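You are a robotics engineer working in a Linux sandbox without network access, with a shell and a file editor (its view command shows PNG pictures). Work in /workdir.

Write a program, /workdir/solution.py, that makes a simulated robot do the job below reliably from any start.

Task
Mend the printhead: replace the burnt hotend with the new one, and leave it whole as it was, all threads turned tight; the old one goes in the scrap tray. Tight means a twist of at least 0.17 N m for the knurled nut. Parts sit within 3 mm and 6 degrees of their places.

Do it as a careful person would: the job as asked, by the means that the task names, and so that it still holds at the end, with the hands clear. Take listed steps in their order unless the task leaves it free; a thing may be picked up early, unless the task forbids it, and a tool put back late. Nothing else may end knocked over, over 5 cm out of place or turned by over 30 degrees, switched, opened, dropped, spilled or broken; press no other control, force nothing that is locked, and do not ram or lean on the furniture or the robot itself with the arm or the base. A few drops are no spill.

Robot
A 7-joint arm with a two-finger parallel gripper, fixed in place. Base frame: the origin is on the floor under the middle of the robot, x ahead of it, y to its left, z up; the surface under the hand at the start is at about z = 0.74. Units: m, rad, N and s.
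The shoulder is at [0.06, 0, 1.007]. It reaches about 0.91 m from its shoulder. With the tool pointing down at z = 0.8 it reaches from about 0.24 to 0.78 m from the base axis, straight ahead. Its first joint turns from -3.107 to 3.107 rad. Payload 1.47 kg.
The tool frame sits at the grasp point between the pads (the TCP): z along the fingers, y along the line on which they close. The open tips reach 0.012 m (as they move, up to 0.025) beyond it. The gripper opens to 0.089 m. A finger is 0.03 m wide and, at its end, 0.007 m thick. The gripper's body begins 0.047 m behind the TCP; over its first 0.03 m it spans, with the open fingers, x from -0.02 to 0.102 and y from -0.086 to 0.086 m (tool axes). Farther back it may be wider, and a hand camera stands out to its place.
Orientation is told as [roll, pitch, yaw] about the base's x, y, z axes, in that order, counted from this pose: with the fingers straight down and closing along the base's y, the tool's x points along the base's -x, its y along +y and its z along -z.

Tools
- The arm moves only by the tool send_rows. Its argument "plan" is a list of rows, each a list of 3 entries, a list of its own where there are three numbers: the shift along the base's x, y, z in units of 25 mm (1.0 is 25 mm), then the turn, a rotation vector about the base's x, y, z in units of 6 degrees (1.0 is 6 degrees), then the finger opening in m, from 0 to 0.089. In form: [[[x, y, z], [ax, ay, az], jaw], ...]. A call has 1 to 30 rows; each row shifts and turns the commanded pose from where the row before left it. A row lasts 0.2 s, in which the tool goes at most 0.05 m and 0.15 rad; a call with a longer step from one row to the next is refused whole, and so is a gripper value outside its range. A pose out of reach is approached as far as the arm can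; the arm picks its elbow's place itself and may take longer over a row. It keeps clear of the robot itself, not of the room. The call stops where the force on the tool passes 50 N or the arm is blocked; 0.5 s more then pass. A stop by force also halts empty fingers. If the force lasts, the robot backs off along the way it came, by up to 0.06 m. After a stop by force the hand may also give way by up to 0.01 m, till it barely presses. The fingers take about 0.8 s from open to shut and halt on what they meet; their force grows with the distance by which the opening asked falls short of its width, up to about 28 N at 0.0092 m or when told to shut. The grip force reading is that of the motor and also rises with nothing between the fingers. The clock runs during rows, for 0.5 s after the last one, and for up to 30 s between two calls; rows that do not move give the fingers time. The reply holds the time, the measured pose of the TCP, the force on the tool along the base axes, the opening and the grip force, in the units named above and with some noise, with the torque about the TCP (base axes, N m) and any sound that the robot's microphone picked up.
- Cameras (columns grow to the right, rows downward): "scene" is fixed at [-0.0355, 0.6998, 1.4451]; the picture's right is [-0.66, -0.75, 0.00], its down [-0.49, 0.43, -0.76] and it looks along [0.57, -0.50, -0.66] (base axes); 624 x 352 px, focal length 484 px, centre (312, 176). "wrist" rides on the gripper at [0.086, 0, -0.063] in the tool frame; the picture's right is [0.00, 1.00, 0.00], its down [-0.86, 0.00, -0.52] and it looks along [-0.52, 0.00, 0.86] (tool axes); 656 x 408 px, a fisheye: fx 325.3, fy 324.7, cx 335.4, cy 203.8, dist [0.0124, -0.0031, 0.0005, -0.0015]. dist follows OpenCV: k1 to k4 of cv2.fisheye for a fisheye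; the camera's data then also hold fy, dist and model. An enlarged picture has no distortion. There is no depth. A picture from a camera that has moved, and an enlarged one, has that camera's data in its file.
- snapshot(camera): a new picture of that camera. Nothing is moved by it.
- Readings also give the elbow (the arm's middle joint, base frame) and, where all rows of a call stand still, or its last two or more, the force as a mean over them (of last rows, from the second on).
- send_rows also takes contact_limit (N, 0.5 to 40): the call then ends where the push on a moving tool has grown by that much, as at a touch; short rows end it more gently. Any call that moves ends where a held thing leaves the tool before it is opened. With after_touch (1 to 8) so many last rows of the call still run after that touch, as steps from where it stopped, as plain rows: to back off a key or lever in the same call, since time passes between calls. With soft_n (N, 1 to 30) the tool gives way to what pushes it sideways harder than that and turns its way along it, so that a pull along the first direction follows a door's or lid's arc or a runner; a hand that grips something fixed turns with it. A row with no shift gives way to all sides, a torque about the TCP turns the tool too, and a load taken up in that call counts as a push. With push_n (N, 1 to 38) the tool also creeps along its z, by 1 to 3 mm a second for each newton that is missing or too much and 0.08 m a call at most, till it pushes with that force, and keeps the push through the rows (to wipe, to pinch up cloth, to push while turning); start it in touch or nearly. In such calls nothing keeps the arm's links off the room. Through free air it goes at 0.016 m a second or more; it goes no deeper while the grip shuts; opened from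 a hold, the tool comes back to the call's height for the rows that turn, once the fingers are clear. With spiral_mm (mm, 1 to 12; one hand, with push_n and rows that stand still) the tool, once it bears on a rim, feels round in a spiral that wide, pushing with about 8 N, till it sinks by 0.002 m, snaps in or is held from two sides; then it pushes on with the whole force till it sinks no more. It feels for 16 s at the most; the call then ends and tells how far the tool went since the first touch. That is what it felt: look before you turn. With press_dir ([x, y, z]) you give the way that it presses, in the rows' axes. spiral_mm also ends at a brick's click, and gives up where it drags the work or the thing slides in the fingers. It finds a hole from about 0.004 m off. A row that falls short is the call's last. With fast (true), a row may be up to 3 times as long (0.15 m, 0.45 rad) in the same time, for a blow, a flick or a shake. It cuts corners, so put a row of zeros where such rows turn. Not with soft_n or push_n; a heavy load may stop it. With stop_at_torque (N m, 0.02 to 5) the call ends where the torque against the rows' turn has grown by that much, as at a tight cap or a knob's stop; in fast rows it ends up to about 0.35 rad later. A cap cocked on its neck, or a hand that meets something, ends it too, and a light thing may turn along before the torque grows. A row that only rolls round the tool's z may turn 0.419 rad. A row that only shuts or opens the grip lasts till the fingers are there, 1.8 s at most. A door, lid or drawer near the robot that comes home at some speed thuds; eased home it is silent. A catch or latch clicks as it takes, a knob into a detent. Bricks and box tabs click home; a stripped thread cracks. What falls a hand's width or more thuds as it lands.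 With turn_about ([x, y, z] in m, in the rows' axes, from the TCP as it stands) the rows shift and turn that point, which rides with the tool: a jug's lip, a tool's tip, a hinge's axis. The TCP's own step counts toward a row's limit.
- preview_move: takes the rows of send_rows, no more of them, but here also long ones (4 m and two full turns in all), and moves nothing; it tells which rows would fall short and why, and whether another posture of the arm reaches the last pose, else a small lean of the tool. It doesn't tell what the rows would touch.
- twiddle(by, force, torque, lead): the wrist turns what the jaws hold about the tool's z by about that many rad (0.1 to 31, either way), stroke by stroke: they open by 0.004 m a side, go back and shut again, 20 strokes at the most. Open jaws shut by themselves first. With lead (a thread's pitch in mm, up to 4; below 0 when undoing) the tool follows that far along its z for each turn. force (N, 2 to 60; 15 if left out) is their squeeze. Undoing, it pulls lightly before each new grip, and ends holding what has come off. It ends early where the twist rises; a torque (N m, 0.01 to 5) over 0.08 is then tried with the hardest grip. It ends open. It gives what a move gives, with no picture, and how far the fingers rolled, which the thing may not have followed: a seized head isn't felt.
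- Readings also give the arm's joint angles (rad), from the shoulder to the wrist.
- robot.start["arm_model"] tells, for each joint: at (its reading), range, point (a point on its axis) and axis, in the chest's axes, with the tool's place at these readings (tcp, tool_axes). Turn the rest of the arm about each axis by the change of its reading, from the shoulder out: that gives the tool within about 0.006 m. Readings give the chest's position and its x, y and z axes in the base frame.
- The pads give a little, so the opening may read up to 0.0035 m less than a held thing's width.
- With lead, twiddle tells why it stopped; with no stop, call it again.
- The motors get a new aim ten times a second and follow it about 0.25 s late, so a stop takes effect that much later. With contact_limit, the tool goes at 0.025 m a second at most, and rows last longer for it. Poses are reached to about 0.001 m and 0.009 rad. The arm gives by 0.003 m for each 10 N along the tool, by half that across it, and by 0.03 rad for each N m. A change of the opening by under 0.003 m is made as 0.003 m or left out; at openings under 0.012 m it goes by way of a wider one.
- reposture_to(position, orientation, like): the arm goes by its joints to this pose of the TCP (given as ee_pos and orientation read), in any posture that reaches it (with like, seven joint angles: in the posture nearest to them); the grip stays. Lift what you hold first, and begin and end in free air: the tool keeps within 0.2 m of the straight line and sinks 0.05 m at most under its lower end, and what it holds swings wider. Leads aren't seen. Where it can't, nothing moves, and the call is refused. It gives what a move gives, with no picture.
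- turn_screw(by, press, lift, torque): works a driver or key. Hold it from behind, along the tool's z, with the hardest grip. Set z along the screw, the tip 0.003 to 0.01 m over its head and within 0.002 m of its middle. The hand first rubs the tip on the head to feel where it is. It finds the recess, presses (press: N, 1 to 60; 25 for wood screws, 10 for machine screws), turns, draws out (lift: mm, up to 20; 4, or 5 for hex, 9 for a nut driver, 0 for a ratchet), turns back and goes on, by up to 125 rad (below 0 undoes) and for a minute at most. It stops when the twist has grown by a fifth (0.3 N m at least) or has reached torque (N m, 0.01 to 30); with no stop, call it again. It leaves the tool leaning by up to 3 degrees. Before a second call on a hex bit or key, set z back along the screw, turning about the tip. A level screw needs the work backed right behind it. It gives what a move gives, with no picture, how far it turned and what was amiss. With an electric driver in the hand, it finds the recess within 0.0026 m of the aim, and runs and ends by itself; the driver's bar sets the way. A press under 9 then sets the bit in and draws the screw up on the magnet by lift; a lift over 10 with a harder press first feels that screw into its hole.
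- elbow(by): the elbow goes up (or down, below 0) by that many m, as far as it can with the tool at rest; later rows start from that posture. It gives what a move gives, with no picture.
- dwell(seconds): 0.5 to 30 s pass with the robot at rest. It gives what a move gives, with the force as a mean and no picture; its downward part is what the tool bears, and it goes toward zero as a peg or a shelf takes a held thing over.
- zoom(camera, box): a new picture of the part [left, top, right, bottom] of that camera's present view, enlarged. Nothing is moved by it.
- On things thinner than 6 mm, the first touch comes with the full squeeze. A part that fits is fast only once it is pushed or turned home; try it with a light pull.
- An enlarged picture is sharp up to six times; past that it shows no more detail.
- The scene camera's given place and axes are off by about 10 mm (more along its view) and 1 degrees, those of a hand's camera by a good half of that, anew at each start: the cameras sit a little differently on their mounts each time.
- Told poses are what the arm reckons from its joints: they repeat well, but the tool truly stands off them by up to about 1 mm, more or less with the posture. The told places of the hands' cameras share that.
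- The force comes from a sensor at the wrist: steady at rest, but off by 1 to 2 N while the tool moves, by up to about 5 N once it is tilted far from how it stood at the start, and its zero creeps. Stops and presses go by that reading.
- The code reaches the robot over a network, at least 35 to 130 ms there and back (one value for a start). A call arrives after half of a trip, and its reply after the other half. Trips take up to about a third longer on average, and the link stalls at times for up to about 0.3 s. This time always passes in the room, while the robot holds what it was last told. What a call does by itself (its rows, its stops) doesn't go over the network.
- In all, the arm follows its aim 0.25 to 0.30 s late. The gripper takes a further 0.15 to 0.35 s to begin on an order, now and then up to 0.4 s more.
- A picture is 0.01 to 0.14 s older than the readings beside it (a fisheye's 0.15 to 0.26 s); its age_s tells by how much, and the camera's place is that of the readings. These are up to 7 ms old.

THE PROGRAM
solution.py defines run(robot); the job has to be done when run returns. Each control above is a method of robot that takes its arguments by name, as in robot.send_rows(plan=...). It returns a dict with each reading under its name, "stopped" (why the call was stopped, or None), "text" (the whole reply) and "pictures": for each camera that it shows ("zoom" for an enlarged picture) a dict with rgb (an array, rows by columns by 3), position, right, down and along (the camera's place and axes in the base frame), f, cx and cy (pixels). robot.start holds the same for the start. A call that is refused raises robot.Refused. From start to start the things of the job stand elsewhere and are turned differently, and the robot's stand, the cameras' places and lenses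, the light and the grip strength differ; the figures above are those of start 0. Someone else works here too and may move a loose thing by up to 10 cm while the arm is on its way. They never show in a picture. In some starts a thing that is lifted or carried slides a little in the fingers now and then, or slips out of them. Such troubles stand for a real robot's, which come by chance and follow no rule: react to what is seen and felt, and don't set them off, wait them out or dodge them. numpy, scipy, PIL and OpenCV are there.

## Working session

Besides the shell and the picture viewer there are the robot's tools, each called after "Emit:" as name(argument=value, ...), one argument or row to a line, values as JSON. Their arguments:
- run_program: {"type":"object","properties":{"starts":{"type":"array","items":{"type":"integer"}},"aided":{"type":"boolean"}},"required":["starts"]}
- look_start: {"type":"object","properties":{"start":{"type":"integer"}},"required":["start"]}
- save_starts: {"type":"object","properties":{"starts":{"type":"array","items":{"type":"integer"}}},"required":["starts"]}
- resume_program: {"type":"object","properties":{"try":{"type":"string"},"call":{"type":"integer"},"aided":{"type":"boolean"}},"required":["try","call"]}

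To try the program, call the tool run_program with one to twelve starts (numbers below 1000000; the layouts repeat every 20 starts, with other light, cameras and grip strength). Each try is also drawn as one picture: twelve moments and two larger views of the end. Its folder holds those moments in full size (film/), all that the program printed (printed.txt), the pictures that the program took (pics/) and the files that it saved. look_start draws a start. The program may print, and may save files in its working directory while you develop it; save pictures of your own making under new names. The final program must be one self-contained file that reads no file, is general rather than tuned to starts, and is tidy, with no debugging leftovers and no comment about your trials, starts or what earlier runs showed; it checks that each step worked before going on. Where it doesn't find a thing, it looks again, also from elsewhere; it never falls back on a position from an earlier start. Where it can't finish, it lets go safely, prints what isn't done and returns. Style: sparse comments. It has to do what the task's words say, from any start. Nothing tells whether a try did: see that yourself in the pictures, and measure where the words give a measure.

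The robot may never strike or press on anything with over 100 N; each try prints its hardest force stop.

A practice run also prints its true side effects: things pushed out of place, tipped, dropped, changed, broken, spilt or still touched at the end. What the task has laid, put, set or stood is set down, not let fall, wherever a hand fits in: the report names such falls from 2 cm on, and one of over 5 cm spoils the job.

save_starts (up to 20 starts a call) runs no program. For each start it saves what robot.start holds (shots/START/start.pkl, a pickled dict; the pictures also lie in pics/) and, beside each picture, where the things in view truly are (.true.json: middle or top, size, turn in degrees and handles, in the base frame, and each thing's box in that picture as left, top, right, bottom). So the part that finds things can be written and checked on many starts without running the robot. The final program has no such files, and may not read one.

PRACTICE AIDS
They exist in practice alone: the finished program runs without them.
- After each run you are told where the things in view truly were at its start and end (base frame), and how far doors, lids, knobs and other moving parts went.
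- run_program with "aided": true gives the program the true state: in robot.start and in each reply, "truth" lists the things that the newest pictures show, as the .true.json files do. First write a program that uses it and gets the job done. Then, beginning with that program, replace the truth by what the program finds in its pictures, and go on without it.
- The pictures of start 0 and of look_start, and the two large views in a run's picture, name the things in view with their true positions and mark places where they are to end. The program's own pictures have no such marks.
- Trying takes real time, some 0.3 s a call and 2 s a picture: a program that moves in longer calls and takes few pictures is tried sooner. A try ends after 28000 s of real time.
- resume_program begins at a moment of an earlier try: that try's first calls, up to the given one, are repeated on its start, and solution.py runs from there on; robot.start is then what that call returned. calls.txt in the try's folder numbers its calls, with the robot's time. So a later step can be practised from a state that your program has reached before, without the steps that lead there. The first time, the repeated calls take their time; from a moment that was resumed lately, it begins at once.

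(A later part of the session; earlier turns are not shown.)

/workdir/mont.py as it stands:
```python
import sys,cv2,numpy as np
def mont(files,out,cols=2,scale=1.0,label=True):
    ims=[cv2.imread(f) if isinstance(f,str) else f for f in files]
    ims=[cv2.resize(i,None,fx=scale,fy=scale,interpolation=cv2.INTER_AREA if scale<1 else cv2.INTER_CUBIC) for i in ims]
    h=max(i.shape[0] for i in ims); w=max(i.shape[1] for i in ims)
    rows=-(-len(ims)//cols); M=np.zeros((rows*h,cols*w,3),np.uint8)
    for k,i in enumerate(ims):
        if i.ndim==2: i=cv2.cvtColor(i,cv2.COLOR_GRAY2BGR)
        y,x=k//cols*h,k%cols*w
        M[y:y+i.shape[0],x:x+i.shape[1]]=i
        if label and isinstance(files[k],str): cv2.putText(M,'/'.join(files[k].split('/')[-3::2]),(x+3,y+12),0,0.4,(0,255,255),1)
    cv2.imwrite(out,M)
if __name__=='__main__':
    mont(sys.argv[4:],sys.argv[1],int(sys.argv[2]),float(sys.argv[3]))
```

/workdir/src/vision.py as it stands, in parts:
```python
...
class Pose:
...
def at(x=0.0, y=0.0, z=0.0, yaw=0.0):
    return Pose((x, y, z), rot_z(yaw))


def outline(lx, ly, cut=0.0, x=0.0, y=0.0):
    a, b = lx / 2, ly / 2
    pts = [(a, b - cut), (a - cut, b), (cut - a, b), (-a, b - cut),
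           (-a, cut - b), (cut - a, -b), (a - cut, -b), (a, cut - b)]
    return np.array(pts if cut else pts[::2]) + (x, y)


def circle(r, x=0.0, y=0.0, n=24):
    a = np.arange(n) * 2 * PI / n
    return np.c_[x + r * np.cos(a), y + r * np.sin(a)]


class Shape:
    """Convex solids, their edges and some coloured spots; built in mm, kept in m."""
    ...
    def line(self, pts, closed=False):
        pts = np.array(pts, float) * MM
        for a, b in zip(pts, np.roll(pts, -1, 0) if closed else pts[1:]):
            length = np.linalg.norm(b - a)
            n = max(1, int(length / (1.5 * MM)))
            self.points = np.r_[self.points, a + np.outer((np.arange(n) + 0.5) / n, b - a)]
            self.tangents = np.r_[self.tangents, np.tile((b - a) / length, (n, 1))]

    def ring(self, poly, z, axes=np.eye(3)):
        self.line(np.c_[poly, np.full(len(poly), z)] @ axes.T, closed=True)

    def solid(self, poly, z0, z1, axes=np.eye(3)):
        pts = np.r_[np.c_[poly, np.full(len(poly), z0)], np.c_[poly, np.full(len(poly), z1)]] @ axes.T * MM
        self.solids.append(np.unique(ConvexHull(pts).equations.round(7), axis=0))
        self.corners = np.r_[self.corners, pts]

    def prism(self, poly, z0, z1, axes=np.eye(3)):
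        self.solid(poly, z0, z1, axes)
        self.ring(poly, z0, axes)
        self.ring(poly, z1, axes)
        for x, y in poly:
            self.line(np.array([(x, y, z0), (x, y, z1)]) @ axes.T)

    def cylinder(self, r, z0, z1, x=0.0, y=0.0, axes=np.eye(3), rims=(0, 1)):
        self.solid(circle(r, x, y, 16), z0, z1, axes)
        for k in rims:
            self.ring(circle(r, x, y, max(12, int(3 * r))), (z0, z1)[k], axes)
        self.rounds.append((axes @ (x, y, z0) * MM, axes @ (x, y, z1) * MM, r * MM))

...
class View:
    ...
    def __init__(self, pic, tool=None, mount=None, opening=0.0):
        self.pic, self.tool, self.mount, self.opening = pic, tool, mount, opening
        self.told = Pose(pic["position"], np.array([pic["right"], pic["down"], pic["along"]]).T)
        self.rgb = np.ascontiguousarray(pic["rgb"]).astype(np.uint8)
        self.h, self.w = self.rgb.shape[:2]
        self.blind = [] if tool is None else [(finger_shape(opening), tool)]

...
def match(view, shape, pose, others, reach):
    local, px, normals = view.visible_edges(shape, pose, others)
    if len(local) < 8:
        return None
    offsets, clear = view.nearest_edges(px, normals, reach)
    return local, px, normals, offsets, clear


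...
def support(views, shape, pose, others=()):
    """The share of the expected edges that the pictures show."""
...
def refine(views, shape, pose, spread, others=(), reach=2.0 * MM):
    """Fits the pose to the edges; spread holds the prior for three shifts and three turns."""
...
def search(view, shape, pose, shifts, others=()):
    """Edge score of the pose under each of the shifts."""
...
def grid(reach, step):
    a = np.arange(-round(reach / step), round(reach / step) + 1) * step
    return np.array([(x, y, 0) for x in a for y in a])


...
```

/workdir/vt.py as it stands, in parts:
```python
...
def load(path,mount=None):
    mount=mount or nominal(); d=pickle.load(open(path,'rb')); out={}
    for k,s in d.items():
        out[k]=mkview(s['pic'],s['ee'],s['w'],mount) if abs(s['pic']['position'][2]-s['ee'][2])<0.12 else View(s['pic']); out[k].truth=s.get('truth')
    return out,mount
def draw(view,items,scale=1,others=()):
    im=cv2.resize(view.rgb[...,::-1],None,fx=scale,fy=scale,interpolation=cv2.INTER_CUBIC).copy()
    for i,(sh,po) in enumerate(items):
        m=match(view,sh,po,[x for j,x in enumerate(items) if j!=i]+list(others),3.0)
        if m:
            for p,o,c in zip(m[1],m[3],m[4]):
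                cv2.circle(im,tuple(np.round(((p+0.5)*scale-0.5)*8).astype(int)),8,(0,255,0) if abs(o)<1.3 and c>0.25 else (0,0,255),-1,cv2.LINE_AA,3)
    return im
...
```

View /tmp/a.png

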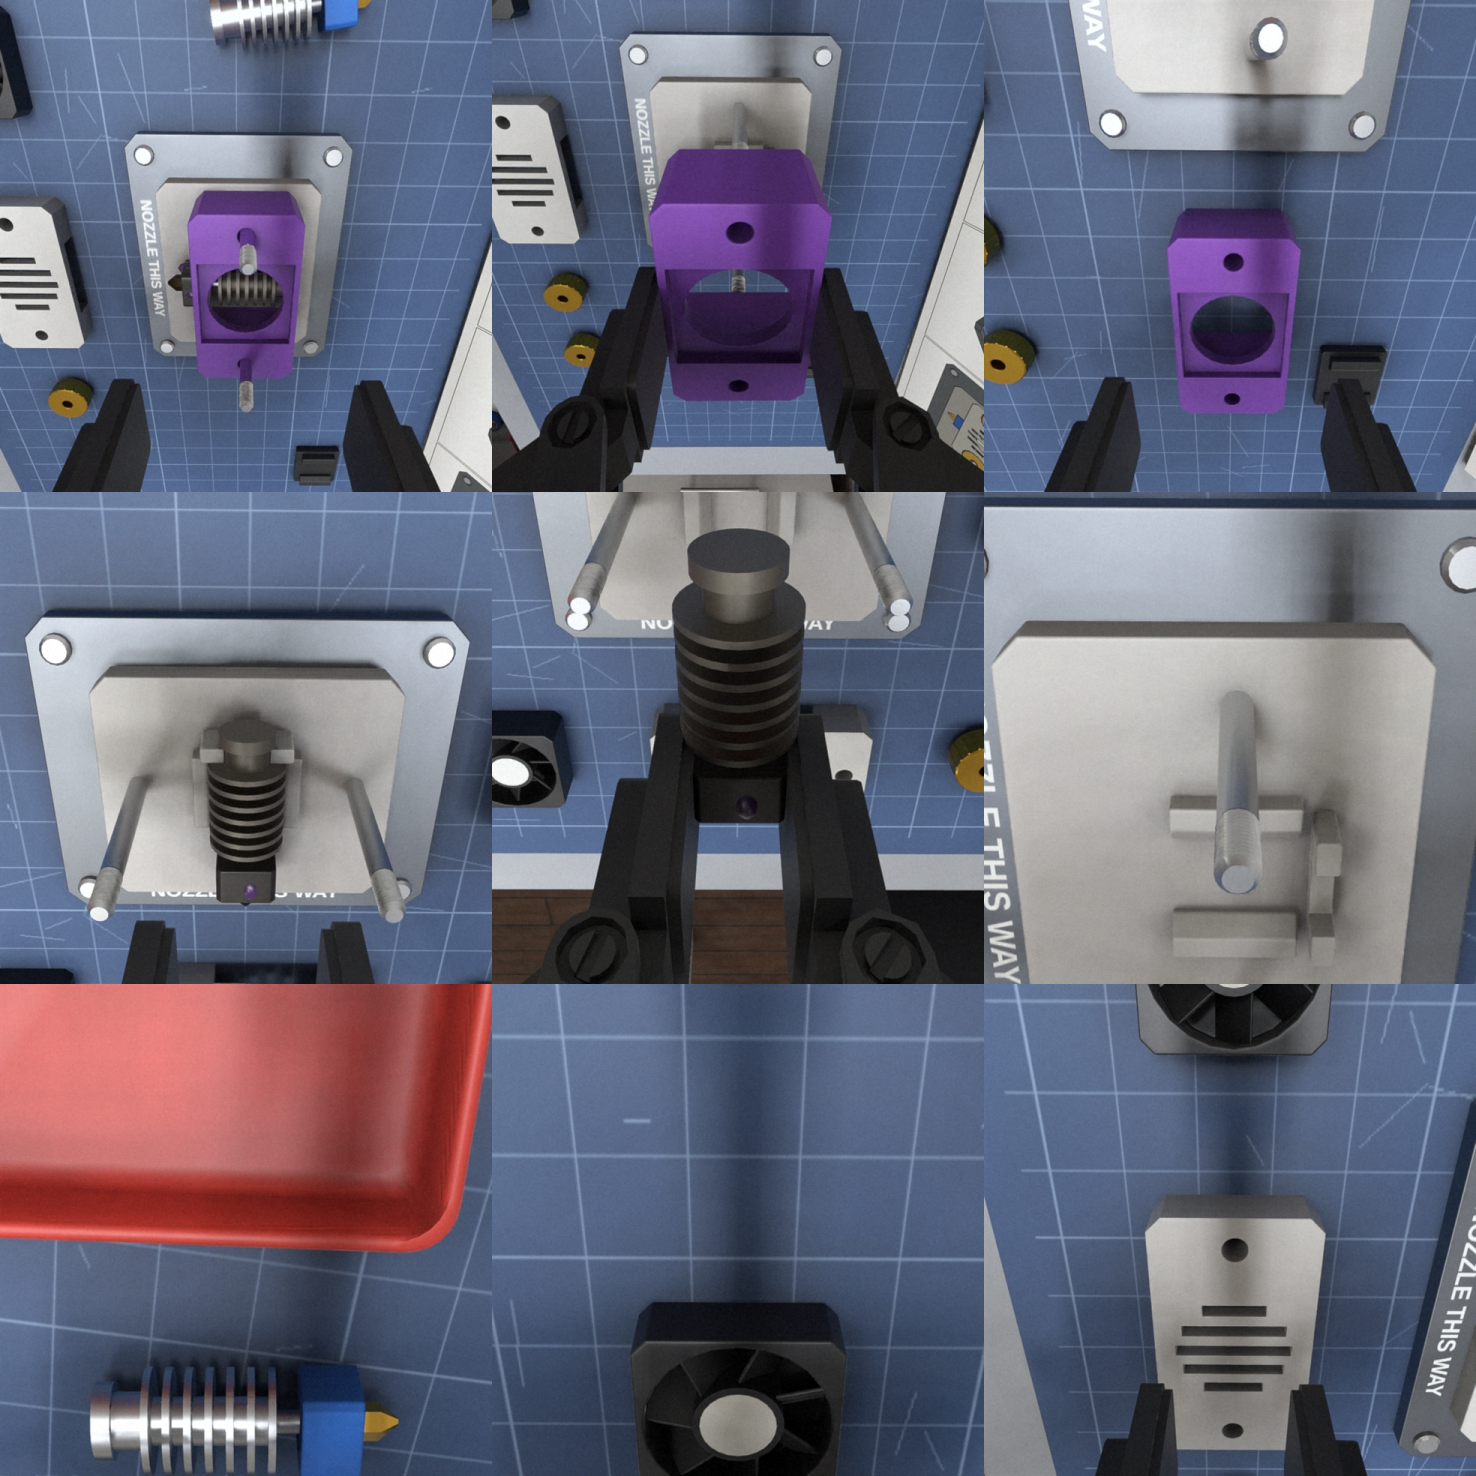

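```bash
cd /workdir && cat > src/shapes.py <<'E'
ALONG_Y = np.array([[1, 0, 0], [0, 0, 1], [0, -1, 0.0]])
STUD_U, STUD_TOP = 33.0, 77.0


def tip_reach(opening):
    return np.interp(opening, (0, 0.025, 0.046, 0.06, 0.089), (0.0242, 0.025, 0.0234, 0.0211, 0.0124))


@lru_cache(maxsize=None)
def finger_shape(opening):
    s, gap, tip = Shape(), opening / 2 / MM, tip_reach(opening) / MM
    for side in (-1, 1):
        for thick, top, end in ((7.5, 45, 0), (14, 50, 8), (26, 70, 33)):
            s.solid(outline(31, thick, 0, 0, side * (gap + thick / 2)), tip - top, tip - end)
    return s


def fixture_shape():
    s = Shape()
    s.prism(outline(128, 104, 6, 0, -4), 0, 6)
    s.prism(outline(92, 76, 5, 0, -4), 6, 18)
    for side in (-1, 1):
        for v in (40, -48):
            s.cylinder(3.5, 6, 8.5, 56 * side, v, rims=(1,))
        s.cylinder(2.7, 18, STUD_TOP, STUD_U * side, rims=())
        s.solid(outline(6.4, 4, 0, 9.5 * side, 16.5), 18, 30)
    return s


def bridge_shape(height, span, arch):
    """A bar on two feet, with a hole for each stud."""
    s = Shape()
    body = outline(84, 46, 4)
    s.solid(body, arch, height)
    s.ring(body, height)
    for side in (-1, 1):
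        foot = np.array([(span, 23), (38, 23), (42, 19), (42, -19), (38, -23), (span, -23)]) * (side, 1)
        s.solid(foot, 0, arch + 1)
        s.ring(foot, 0)
        for k, (x, y) in enumerate(foot):
            s.line([(x, y, 0), (x, y, arch if k in (0, 5) else height)])
        s.line([(-span, 23 * side, arch), (span, 23 * side, arch)])
        s.ring(circle(3.5, STUD_U * side, n=14), height)
    return s


def clamp_shape():
    s = bridge_shape(32, 20.7, 22.5)
    s.ring(outline(41, 41), 32)
    return s


def cover_shape():
    s = bridge_shape(16, 21, 11.3)
    for u, half in ((0, 17), (7, 15), (-7, 15), (14, 9), (-14, 9)):
        s.ring(outline(3.4, 2 * half, 0, u), 16)
    return s


def fan_shape():
    s = Shape()
    s.prism(outline(40, 40, 3), 0, 15)
    s.ring(circle(18.5, n=32), 15)
    s.ring(circle(7.5), 15)
    return s


def nut_shape():
    s = Shape()
    s.cylinder(12.5, 0, 14)
    s.ring(circle(3.3, n=14), 14)
    return s


def hotend_shape():
    s = Shape()
    s.cylinder(3.5, -26, -22.5, axes=ALONG_Y, rims=())
    s.prism(outline(18, 18), -22.5, -10.5, ALONG_Y)
    s.solid(circle(5.5, n=12), -5.5, 21.5, ALONG_Y)
    for k in range(7):
        s.cylinder(11, -5.5 + 4.23 * k, -3.9 + 4.23 * k, axes=ALONG_Y)
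    s.cylinder(6, 21.5, 26.5, axes=ALONG_Y, rims=())
    s.cylinder(8, 26.5, 30.5, axes=ALONG_Y)
    return s
E
sed -i 's/finger_shape(opening), tool/finger_shape(round(opening, 3)), tool/' src/vision.py
cat > t3.py <<'E'
from vt import *
V,m=load('runs/008_start0/shots.pkl')
p,R,fp,fR=pickle.load(open('cal0.pkl','rb')); m.pose=Pose(p,R); F=Pose(fp,fR)
FX,CL,CO,FA,NU,HO=fixture_shape(),clamp_shape(),cover_shape(),fan_shape(),nut_shape(),hotend_shape()
flat=np.array([.003,.003,.0002,.002,.002,.05]); free=np.array([.003,.003,.003,.05,.05,.05])
def fit(names,sh,po,sp=flat,others=()):
    vs=[V[n] for n in names]; g=grid(.004,.0005); sc=sum(search(v,sh,po,g,others) for v in vs); po=Pose(po.p+g[sc.argmax()],po.R)
    po=refine(vs,sh,po,sp,others,1*MM); print(names,po.p,np.round(po.yaw/DEG,2),np.round(po.tilt/DEG,2),round(support(vs,sh,po,others),2),(F.inv*po).p); return po
if __name__=='__main__':
    ims=[]
    c=fit(['clampon0'],CL,F*at(0,0,.018),others=[(FX,F)]); ims.append(draw(V['clampon0'],[(CL,c),(FX,F)]))
    c=fit(['clampheld'],CL,F*at(0,0,.018+.0655),free); ims.append(draw(V['clampheld'],[(CL,c)]))
    c=fit(['clampmat'],CL,at(.46,.14,.74,-PI/2)); ims.append(draw(V['clampmat'],[(CL,c)]))
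    for n in ['hoton0','hoton1','hoton3','hotlow0','hotlow1','hoton2']: c=fit([n],HO,F*at(0,-.0073,.029),others=[(FX,F)])
    ims.append(draw(V['hoton2'],[(HO,c),(FX,F)]))
    c=fit(['hotheld'],HO,F*at(0,-.0073,.029+.07),free); ims.append(draw(V['hotheld'],[(HO,c)]))
    for n in ['new2','new1','new0']: c=fit([n],HO,at(.482,.379,.751,98*DEG)); ims.append(draw(V[n],[(HO,c)]))
    del ims[-2]
    c=fit(['fan0'],FA,at(.349,.36,.74,-PI/2)); ims.append(draw(V['fan0'],[(FA,c)]))
    c=fit(['cover0'],CO,at(.35,.2605,.74,-PI/2)); ims.append(draw(V['cover0'],[(CO,c)]))
    c=fit(['nut0'],NU,at(.35,.17,.74,-PI/2)); ims.append(draw(V['nut0'],[(NU,c)]))
    mont(ims[:6],'/tmp/a.png',3,1); mont(ims[6:],'/tmp/b.png',2,1)
E
time python3 t3.py
```

```text
['clampon0'] [0.4646 0.2702 0.7577] -90.08 0.06 0.98 [-0.0003 -0.0002  0.0177]
['clampheld'] [0.4646 0.2697 0.8232] -89.85 0.14 0.97 [ 0.0002 -0.0001  0.0832]
['clampmat'] [0.46   0.1404 0.7396] -89.91 0.05 0.98 [ 0.1295 -0.0047 -0.0004]
['hoton0'] [0.4575 0.2704 0.769 ] -90.48 0.06 0.63 [-0.0005 -0.0073  0.029 ]
['hoton1'] [0.4574 0.2695 0.769 ] -89.45 0.06 0.65 [ 0.0005 -0.0074  0.029 ]
['hoton3'] [0.4577 0.2697 0.769 ] -90.02 0.06 0.68 [ 0.0003 -0.0071  0.029 ]
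['hotlow0'] [0.4578 0.2701 0.769 ] -89.66 0.07 0.58 [-0.0001 -0.007   0.029 ]
['hotlow1'] [0.4569 0.2699 0.7689] -90.23 0.07 0.56 [ 0.0001 -0.0079  0.0289]
['hoton2'] [0.4576 0.2699 0.7689] -89.88 0.08 0.69 [ 0.     -0.0072  0.0289]
['hotheld'] [0.4582 0.2703 0.8392] -89.68 4.07 0.82 [-0.0003 -0.0065  0.0992]
['new2'] [0.4814 0.3799 0.751 ] 98.56 0.01 0.54 [-0.11    0.0164  0.011 ]
['new1'] [0.482  0.3795 0.7509] 97.73 0.02 0.8 [-0.1096  0.017   0.0109]
['new0'] [0.4817 0.3795 0.751 ] 97.53 0.01 0.5 [-0.1095  0.0168  0.011 ]
['fan0'] [0.3491 0.3602 0.7399] -89.92 0.03 0.69 [-0.0901 -0.1158 -0.    ]
['cover0'] [0.3499 0.2608 0.7398] -90.22 0.08 0.98 [ 0.0092 -0.1149 -0.0001]
['nut0'] [0.3503 0.1708 0.74  ] -90.0 0.01 0.69 [ 0.0993 -0.1144  0.0001]
real	0m5.860s
user	0m5.752s
sys	0m0.300s
```

View /tmp/a.png

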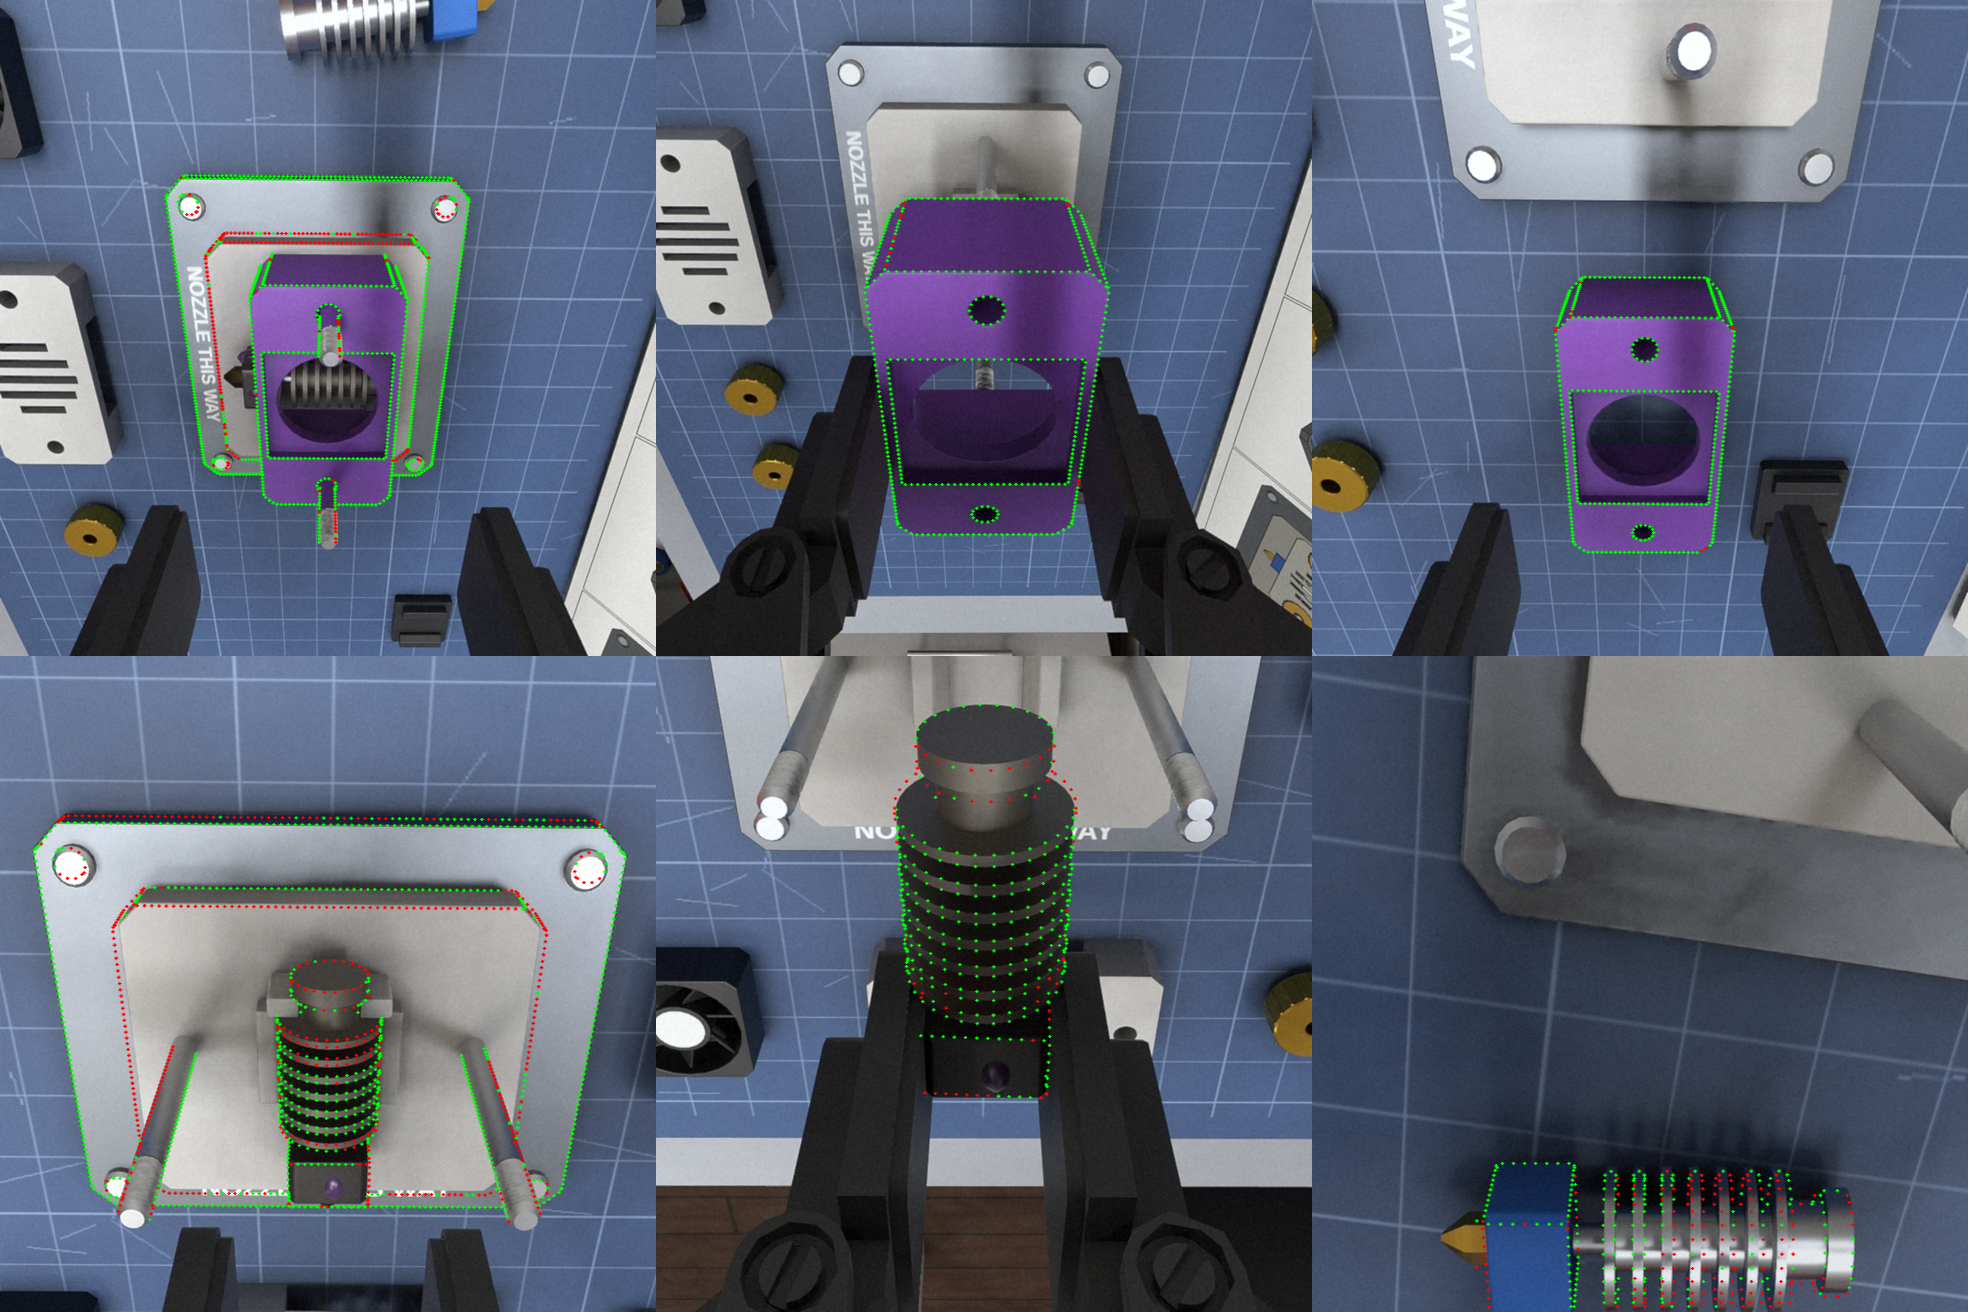

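View /tmp/b.png

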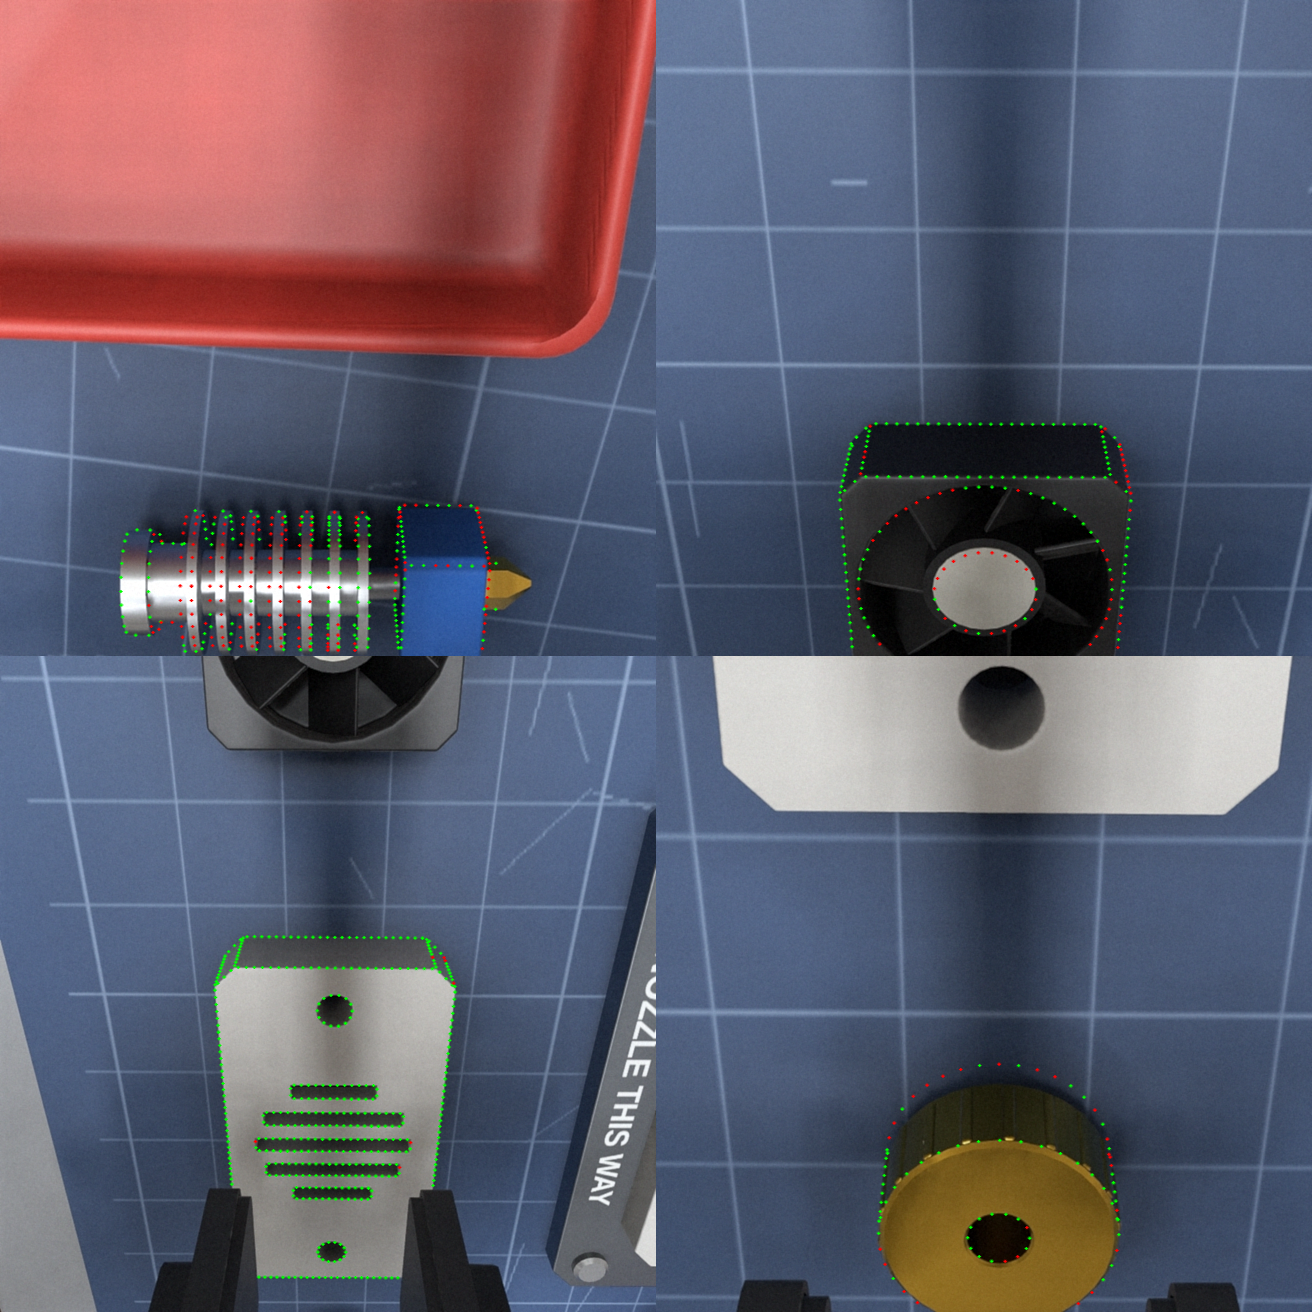

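```bash
cd /workdir && cat > t4.py <<'E'
from t3 import *
def score(sh,obs):
    s=n=0
    for v,po,oth in obs:
        mm=match(v,sh,po,oth,4.0)
        if mm: s+=(mm[4]*np.exp(-mm[3]**2/2/1.0**2)).sum(); n+=len(mm[3])
    return s/n
def tune(make,P,obs,sp,rounds=3,fixed=False):
    P=dict(P)
    for r in range(rounds):
        for k in P:
            ds=np.arange(-4,5)*(0.3,0.12,0.05)[r]*(0.25 if k=='pitch' else 1)*(3 if k in('nb','bh') and r==0 else 1)
            sc=[score(make(**{**P,k:P[k]+d}),obs) for d in ds]; P[k]=round(P[k]+ds[int(np.argmax(sc))],2)
        sh=make(**P)
        if not fixed: obs=[(v,refine([v],sh,po,sp,oth,0.7*MM),oth) for v,po,oth in obs]
        print({k:float(x) for k,x in P.items()},round(score(sh,obs),3),flush=True)
    return sh,obs
def fx(a,b,c,v,h,A,B,C,Vv,H,br,bh,bu,b1,b2,sr):
    s = Shape()
    s.prism(outline(a, b, c, 0, v), 0, h)
    s.prism(outline(A, B, C, 0, Vv), h, H)
    for side in (-1, 1):
        for y in (b1, b2): s.cylinder(br, h, bh, bu * side, y, rims=(1,))
        s.cylinder(sr, 18, 60, STUD_U * side, rims=())
    return s
def ho(nr,w,h,y0,y1,f0,th,pitch,r,nk,c0,c1,cr):
    s = Shape()
    s.cylinder(nr, -26, y0, axes=ALONG_Y, rims=())
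    s.prism(outline(w, h), y0,y1, ALONG_Y)
    s.solid(circle(5.5, n=12), -5.5, 21.5, ALONG_Y)
    for k in range(7): s.cylinder(r, f0 + pitch * k, f0+th + pitch * k, axes=ALONG_Y)
    s.cylinder(nk, f0+6*pitch+th, c0, axes=ALONG_Y, rims=())
    s.cylinder(cr, c0, c1, axes=ALONG_Y)
    return s
def fa(w,c,R,r,hz):
    s = Shape(); s.prism(outline(w, w, c), 0, 15); s.ring(circle(R, n=32), 15); s.ring(circle(r), hz); return s
def nu(r,nb,top,hr):
    s = Shape(); s.cylinder(r, nb, top); s.ring(circle(hr, n=14), 14); return s
which=sys.argv[1]
if which=='fx':
    H=[(HO,F*at(0,-.0073,.029))]; C=[(CL,F*at(0,0,.018))]
    obs=[(V[f'hoton{k}'],F,H) for k in range(4)]+[(V[f'clampon{k}'],F,C) for k in range(4)]+[(V[f'empty{k}'],F,[]) for k in range(3)]
    tune(fx,dict(a=128,b=104,c=6,v=-4,h=6,A=92,B=76,C=5,Vv=-4,H=17,br=3.5,bh=8.5,bu=56,b1=40,b2=-48,sr=2.5),obs,np.array([.0003,.0003,.0001,.001,.001,.003]))
else:
    obs=[(V[n],fit([n],HO,F*at(0,-.0073,.029),others=[(FX,F)]),[(FX,F)]) for n in ['hoton0','hoton1','hoton2','hotlow0']]
    obs+=[(V[n],fit([n],HO,at(.482,.379,.751,98*DEG)),[]) for n in ['new0','new1','new2']]
    sh,obs=tune(ho,dict(nr=3.5,w=18,h=18,y0=-22.5,y1=-10.5,f0=-5.5,th=1.6,pitch=4.0,r=11,nk=6,c0=26.5,c1=30.5,cr=8),obs,flat)
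    for v,po,_ in obs: print((F.inv*po).p,po.p)
    mont([draw(v,[(sh,po)],others=o) for v,po,o in obs[1:]],'/tmp/a.png',3,1)
    tune(fa,dict(w=40,c=3,R=18.5,r=7.5,hz=15),[(V[n],at(.3491,.3602,.74,-PI/2),[]) for n in ['fan0','cover0','hotheld']],flat)
    tune(nu,dict(r=12.5,nb=3,top=14,hr=3.3),[(V[n],at(.3503,.1706,.74,-PI/2),[]) for n in ['nut0','clampon0','clampheld','clampmat']],flat)
E
python3 t4.py fx > /tmp/fx.txt & python3 t4.py ho | tail -17; wait; cat /tmp/fx.txt
```

```text
['new2'] [0.4814 0.3799 0.751 ] 98.56 0.01 0.54 [-0.11    0.0164  0.011 ]
{'nr': 3.5, 'w': 17.7, 'h': 16.8, 'y0': -22.2, 'y1': -10.5, 'f0': -5.2, 'th': 1.6, 'pitch': 4.08, 'r': 11.0, 'nk': 6.0, 'c0': 27.1, 'c1': 30.5, 'cr': 8.0} 0.641
{'nr': 3.86, 'w': 17.58, 'h': 16.44, 'y0': -22.08, 'y1': -10.14, 'f0': -5.2, 'th': 1.6, 'pitch': 4.08, 'r': 11.0, 'nk': 6.0, 'c0': 27.1, 'c1': 30.74, 'cr': 8.0} 0.686
{'nr': 3.91, 'w': 17.48, 'h': 16.44, 'y0': -22.08, 'y1': -10.14, 'f0': -5.2, 'th': 1.55, 'pitch': 4.08, 'r': 11.0, 'nk': 6.0, 'c0': 27.1, 'c1': 30.79, 'cr': 7.95} 0.695
[-0.0004 -0.0074  0.029 ] [0.4574 0.2704 0.769 ]
[ 0.0003 -0.0075  0.0289] [0.4573 0.2696 0.7689]
[-0.     -0.0071  0.0289] [0.4577 0.27   0.7689]
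[-0.0002 -0.0073  0.0287] [0.4575 0.2702 0.7687]
[-0.1099  0.017   0.011 ] [0.4819 0.3798 0.7511]
[-0.1096  0.0172  0.011 ] [0.4822 0.3795 0.751 ]
[-0.1092  0.0167  0.011 ] [0.4817 0.3791 0.7511]
{'w': 39.7, 'c': 2.7, 'R': 18.8, 'r': 8.4, 'hz': 13.8} 0.607
{'w': 39.7, 'c': 2.82, 'R': 18.68, 'r': 7.92, 'hz': 13.32} 0.649
{'w': 39.65, 'c': 2.77, 'R': 18.63, 'r': 7.72, 'hz': 13.12} 0.669
{'r': 12.5, 'nb': 0.3, 'top': 12.8, 'hr': 3.3} 0.651
{'r': 12.5, 'nb': 0.66, 'top': 12.8, 'hr': 3.3} 0.668
{'r': 12.55, 'nb': 0.76, 'top': 12.85, 'hr': 3.25} 0.676
{'a': 128.3, 'b': 104.0, 'c': 6.0, 'v': -4.0, 'h': 6.0, 'A': 90.8, 'B': 76.3, 'C': 5.3, 'Vv': -4.0, 'H': 16.4, 'br': 3.8, 'bh': 4.9, 'bu': 54.8, 'b1': 38.8, 'b2': -49.2, 'sr': 2.8} 0.61
{'a': 128.3, 'b': 104.12, 'c': 5.88, 'v': -4.0, 'h': 6.0, 'A': 90.32, 'B': 76.18, 'C': 4.94, 'Vv': -4.0, 'H': 16.28, 'br': 3.32, 'bh': 4.42, 'bu': 54.32, 'b1': 38.32, 'b2': -49.68, 'sr': 2.92} 0.663
{'a': 128.3, 'b': 104.07, 'c': 5.88, 'v': -4.0, 'h': 6.05, 'A': 90.27, 'B': 76.23, 'C': 4.84, 'Vv': -4.0, 'H': 16.18, 'br': 3.12, 'bh': 4.22, 'bu': 54.12, 'b1': 38.12, 'b2': -49.88, 'sr': 2.92} 0.671
```

```bash
cd /workdir && python3 - <<'E'
from vt import *
import json,glob
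S=[1,2,3,4,5,6,8,9,11,13,14,17]
ims=[]
for s in S:
    V,m=load(f'runs/007_start{s}/shots.pkl')
    ims.append(V['s1' if S.index(s)%2 else 's2'].rgb[...,::-1].copy())
    if s==1:
        print(list(V)); print({k:v for k,v in V['s1'].pic.items() if k!='rgb'}); print({k:v for k,v in V['c1'].pic.items() if k!='rgb'})
mont(ims,'/tmp/a.png',3,0.9)
st=pickle.load(open('shots/3/start.pkl','rb')); print(list(st), list(st['pictures'])); print(st['text'][:900])
print(open(glob.glob('shots/3/pics/*scene.true.json')[0]).read()[:600])
E
head -12 runs/008_start0/calls.txt | cut -c1-200; ls runs/008_start0/pics | head -8
```

```text
['s1', 'c1', 'c2', 'c3', 's2', 'h00', 'g0', 'k0', 'p0', 'h10', 'g1', 'k1', 'p1', 'h20', 'g2', 'k2', 'p2']
{'position': array([0.2842, 0.46  , 1.0627]), 'right': array([ 0.7078,  0.7064, -0.0012]), 'down': array([ 0.6059, -0.6061,  0.5154]), 'along': array([ 0.3633, -0.3656, -0.857 ]), 'f': 325.3, 'cx': 335.4, 'cy': 203.8, 'fy': 324.7, 'dist': array([ 0.0124, -0.0031,  0.0005, -0.0015]), 'model': 'fisheye', 'age_s': 0.215}
{'position': array([0.2558, 0.5452, 0.9434]), 'right': array([ 0.7078,  0.7064, -0.0012]), 'down': array([ 0.6056, -0.6058,  0.5159]), 'along': array([ 0.3638, -0.3659, -0.8566]), 'f': 521.8, 'cx': 328.8, 'cy': 393.7, 'age_s': 0.197}
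['stopped', 'text', 'time', 'ee_pos', 'orientation', 'ft_force', 'ft_torque', 'gripper_width', 'grasp_force', 'joint angles', 'elbow', 'chest position', 'chest axes', 'pictures', 'arm_model'] ['scene', 'wrist']
time: 0.0
ee_pos: [0.3602, 0.322, 1.0352]
orientation: [0.0, 0.0, 0.0]
ft_force: [0.0, 0.0, 0.0]
ft_torque: [0.0, 0.0, 0.0]
gripper_width: 0.0888
grasp_force: 0.0
joint angles: [0.789, -0.131, 0.03, 1.988, 0.003, 1.285, -2.325]
elbow: [0.0691, 0.011, 1.3043]
chest position: [-0.0001, 0.0001, 1.007]
chest axes: [[1.0, 0.0002, 0.0], [-0.0002, 1.0, 0.0], [0.0, 0.0, 1.0]]
{"time_s": 0.0, "things": [{"name": "new hotend", "centre": [0.13, 0.449, 0.751], "size": [0.022, 0.061, 0.022], "yaw": -119.0, "tilt": 0, "foot_top_z": [0.74, 0.762], "box": [320, 189, 329, 206]}, {"name": "purple clamp", "centre": [0.173, 0.555, 0.774], "size": [0.084, 0.046, 0.032], "yaw": -45.0, "tilt": 0, "foot_top_z": [0.758, 0.79], "box": [269, 182, 296, 207]}, {"name": "grey fan cover", "centre": [0.173, 0.555, 0.798], "size": [0.084, 0.046, 0.016], "yaw": -45.0, "tilt": 0, "foot_top_z": [0.79, 0.806], "box": [268, 172, 296, 198]}, {"name": "knurled nut", "centre": [0.15, 0.578, 0.813]
1 3.0 s send_rows
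2 4.7 s dwell
3 5.5 s send_rows
4 6.4 s send_rows
5 9.9 s send_rows
6 11.0 s dwell
7 12.3 s send_rows
8 13.8 s send_rows
9 14.6 s send_rows
10 17.1 s send_rows
11 18.3 s dwell
12 19.5 s send_rows
128_zoom.json
128_zoom.png
130_zoom.json
130_zoom.png
132_zoom.json
132_zoom.png
134_zoom.json
134_zoom.png
```

View /tmp/a.png

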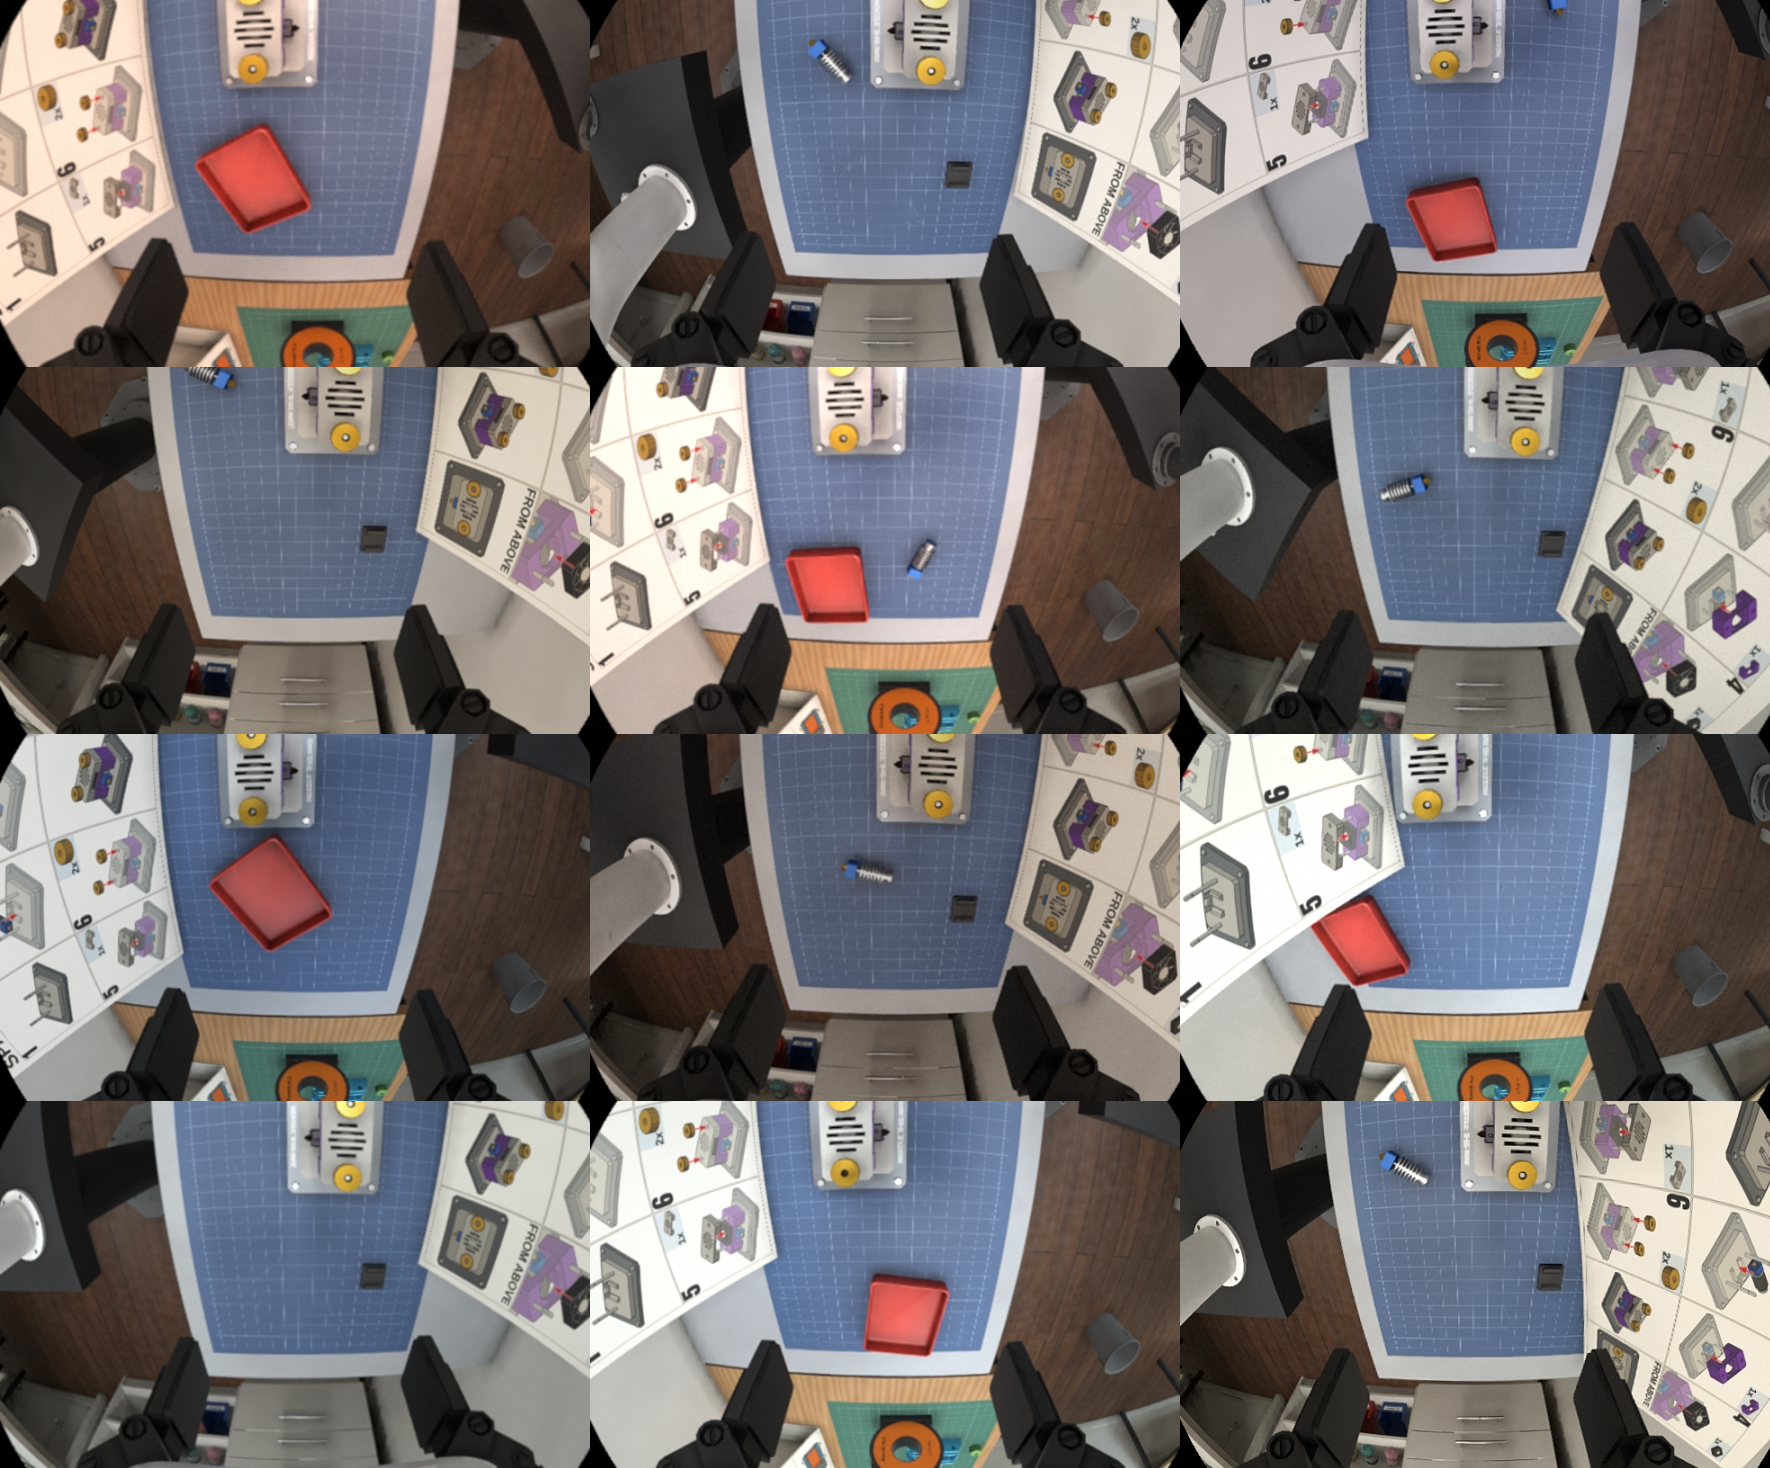

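```bash
cd /workdir && cat >> vt.py <<'E'
import json,glob
def truth(s):
    d={}
    for f in glob.glob(f'/workdir/shots/{s}/pics/*.true.json'):
        for t in json.load(open(f))['things']:
            if 'centre' in t: d[t['name']]=t
    c=d.get('grey fan cover') or d['purple clamp']; d['F']=at(*c['centre'][:2],.74,c['yaw']*DEG); return d
E
python3 - <<'E'
from vt import *
for s in range(20):
    d=truth(s); F=d['F']; L=d['leaflet']; P=F.inv*at(*L['centre'],L['yaw']*DEG)
    a,b=P([(-.21,-L['size'][1]/2,0),(.21,-L['size'][1]/2,0)])
    T=d.get('scrap tray'); T=F.inv*at(*T['centre'],T['yaw']*DEG); H=d['new hotend']; H=F.inv*at(*H['centre'],H['yaw']*DEG)
    print(s,'r %.2f'%np.hypot(*F.p[:2]),'psi-az %4.0f'%((F.yaw+PI/2-np.arctan2(F.p[1],F.p[0]))/DEG),'foot',a[:2].round(3),b[:2].round(3),'v0 %.3f'%np.interp(0,[a[0],b[0]],[a[1],b[1]]),'tray',T.p[:2].round(2),'%.0f'%(T.yaw/DEG),'r %.2f'%np.hypot(*F(T.p)[:2]),'hot',H.p[:2].round(2),'%.0f'%(H.yaw/DEG),'r %.2f'%np.hypot(*F(H.p)[:2]))
print(L)
E
python3 mont.py /tmp/a.png 2 1.4 shots/11/pics/*scene.png shots/17/pics/*scene.png
```

```text
Traceback (most recent call last):
  File "<stdin>", line 5, in <module>
TypeError: 'NoneType' object is not subscriptable
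```

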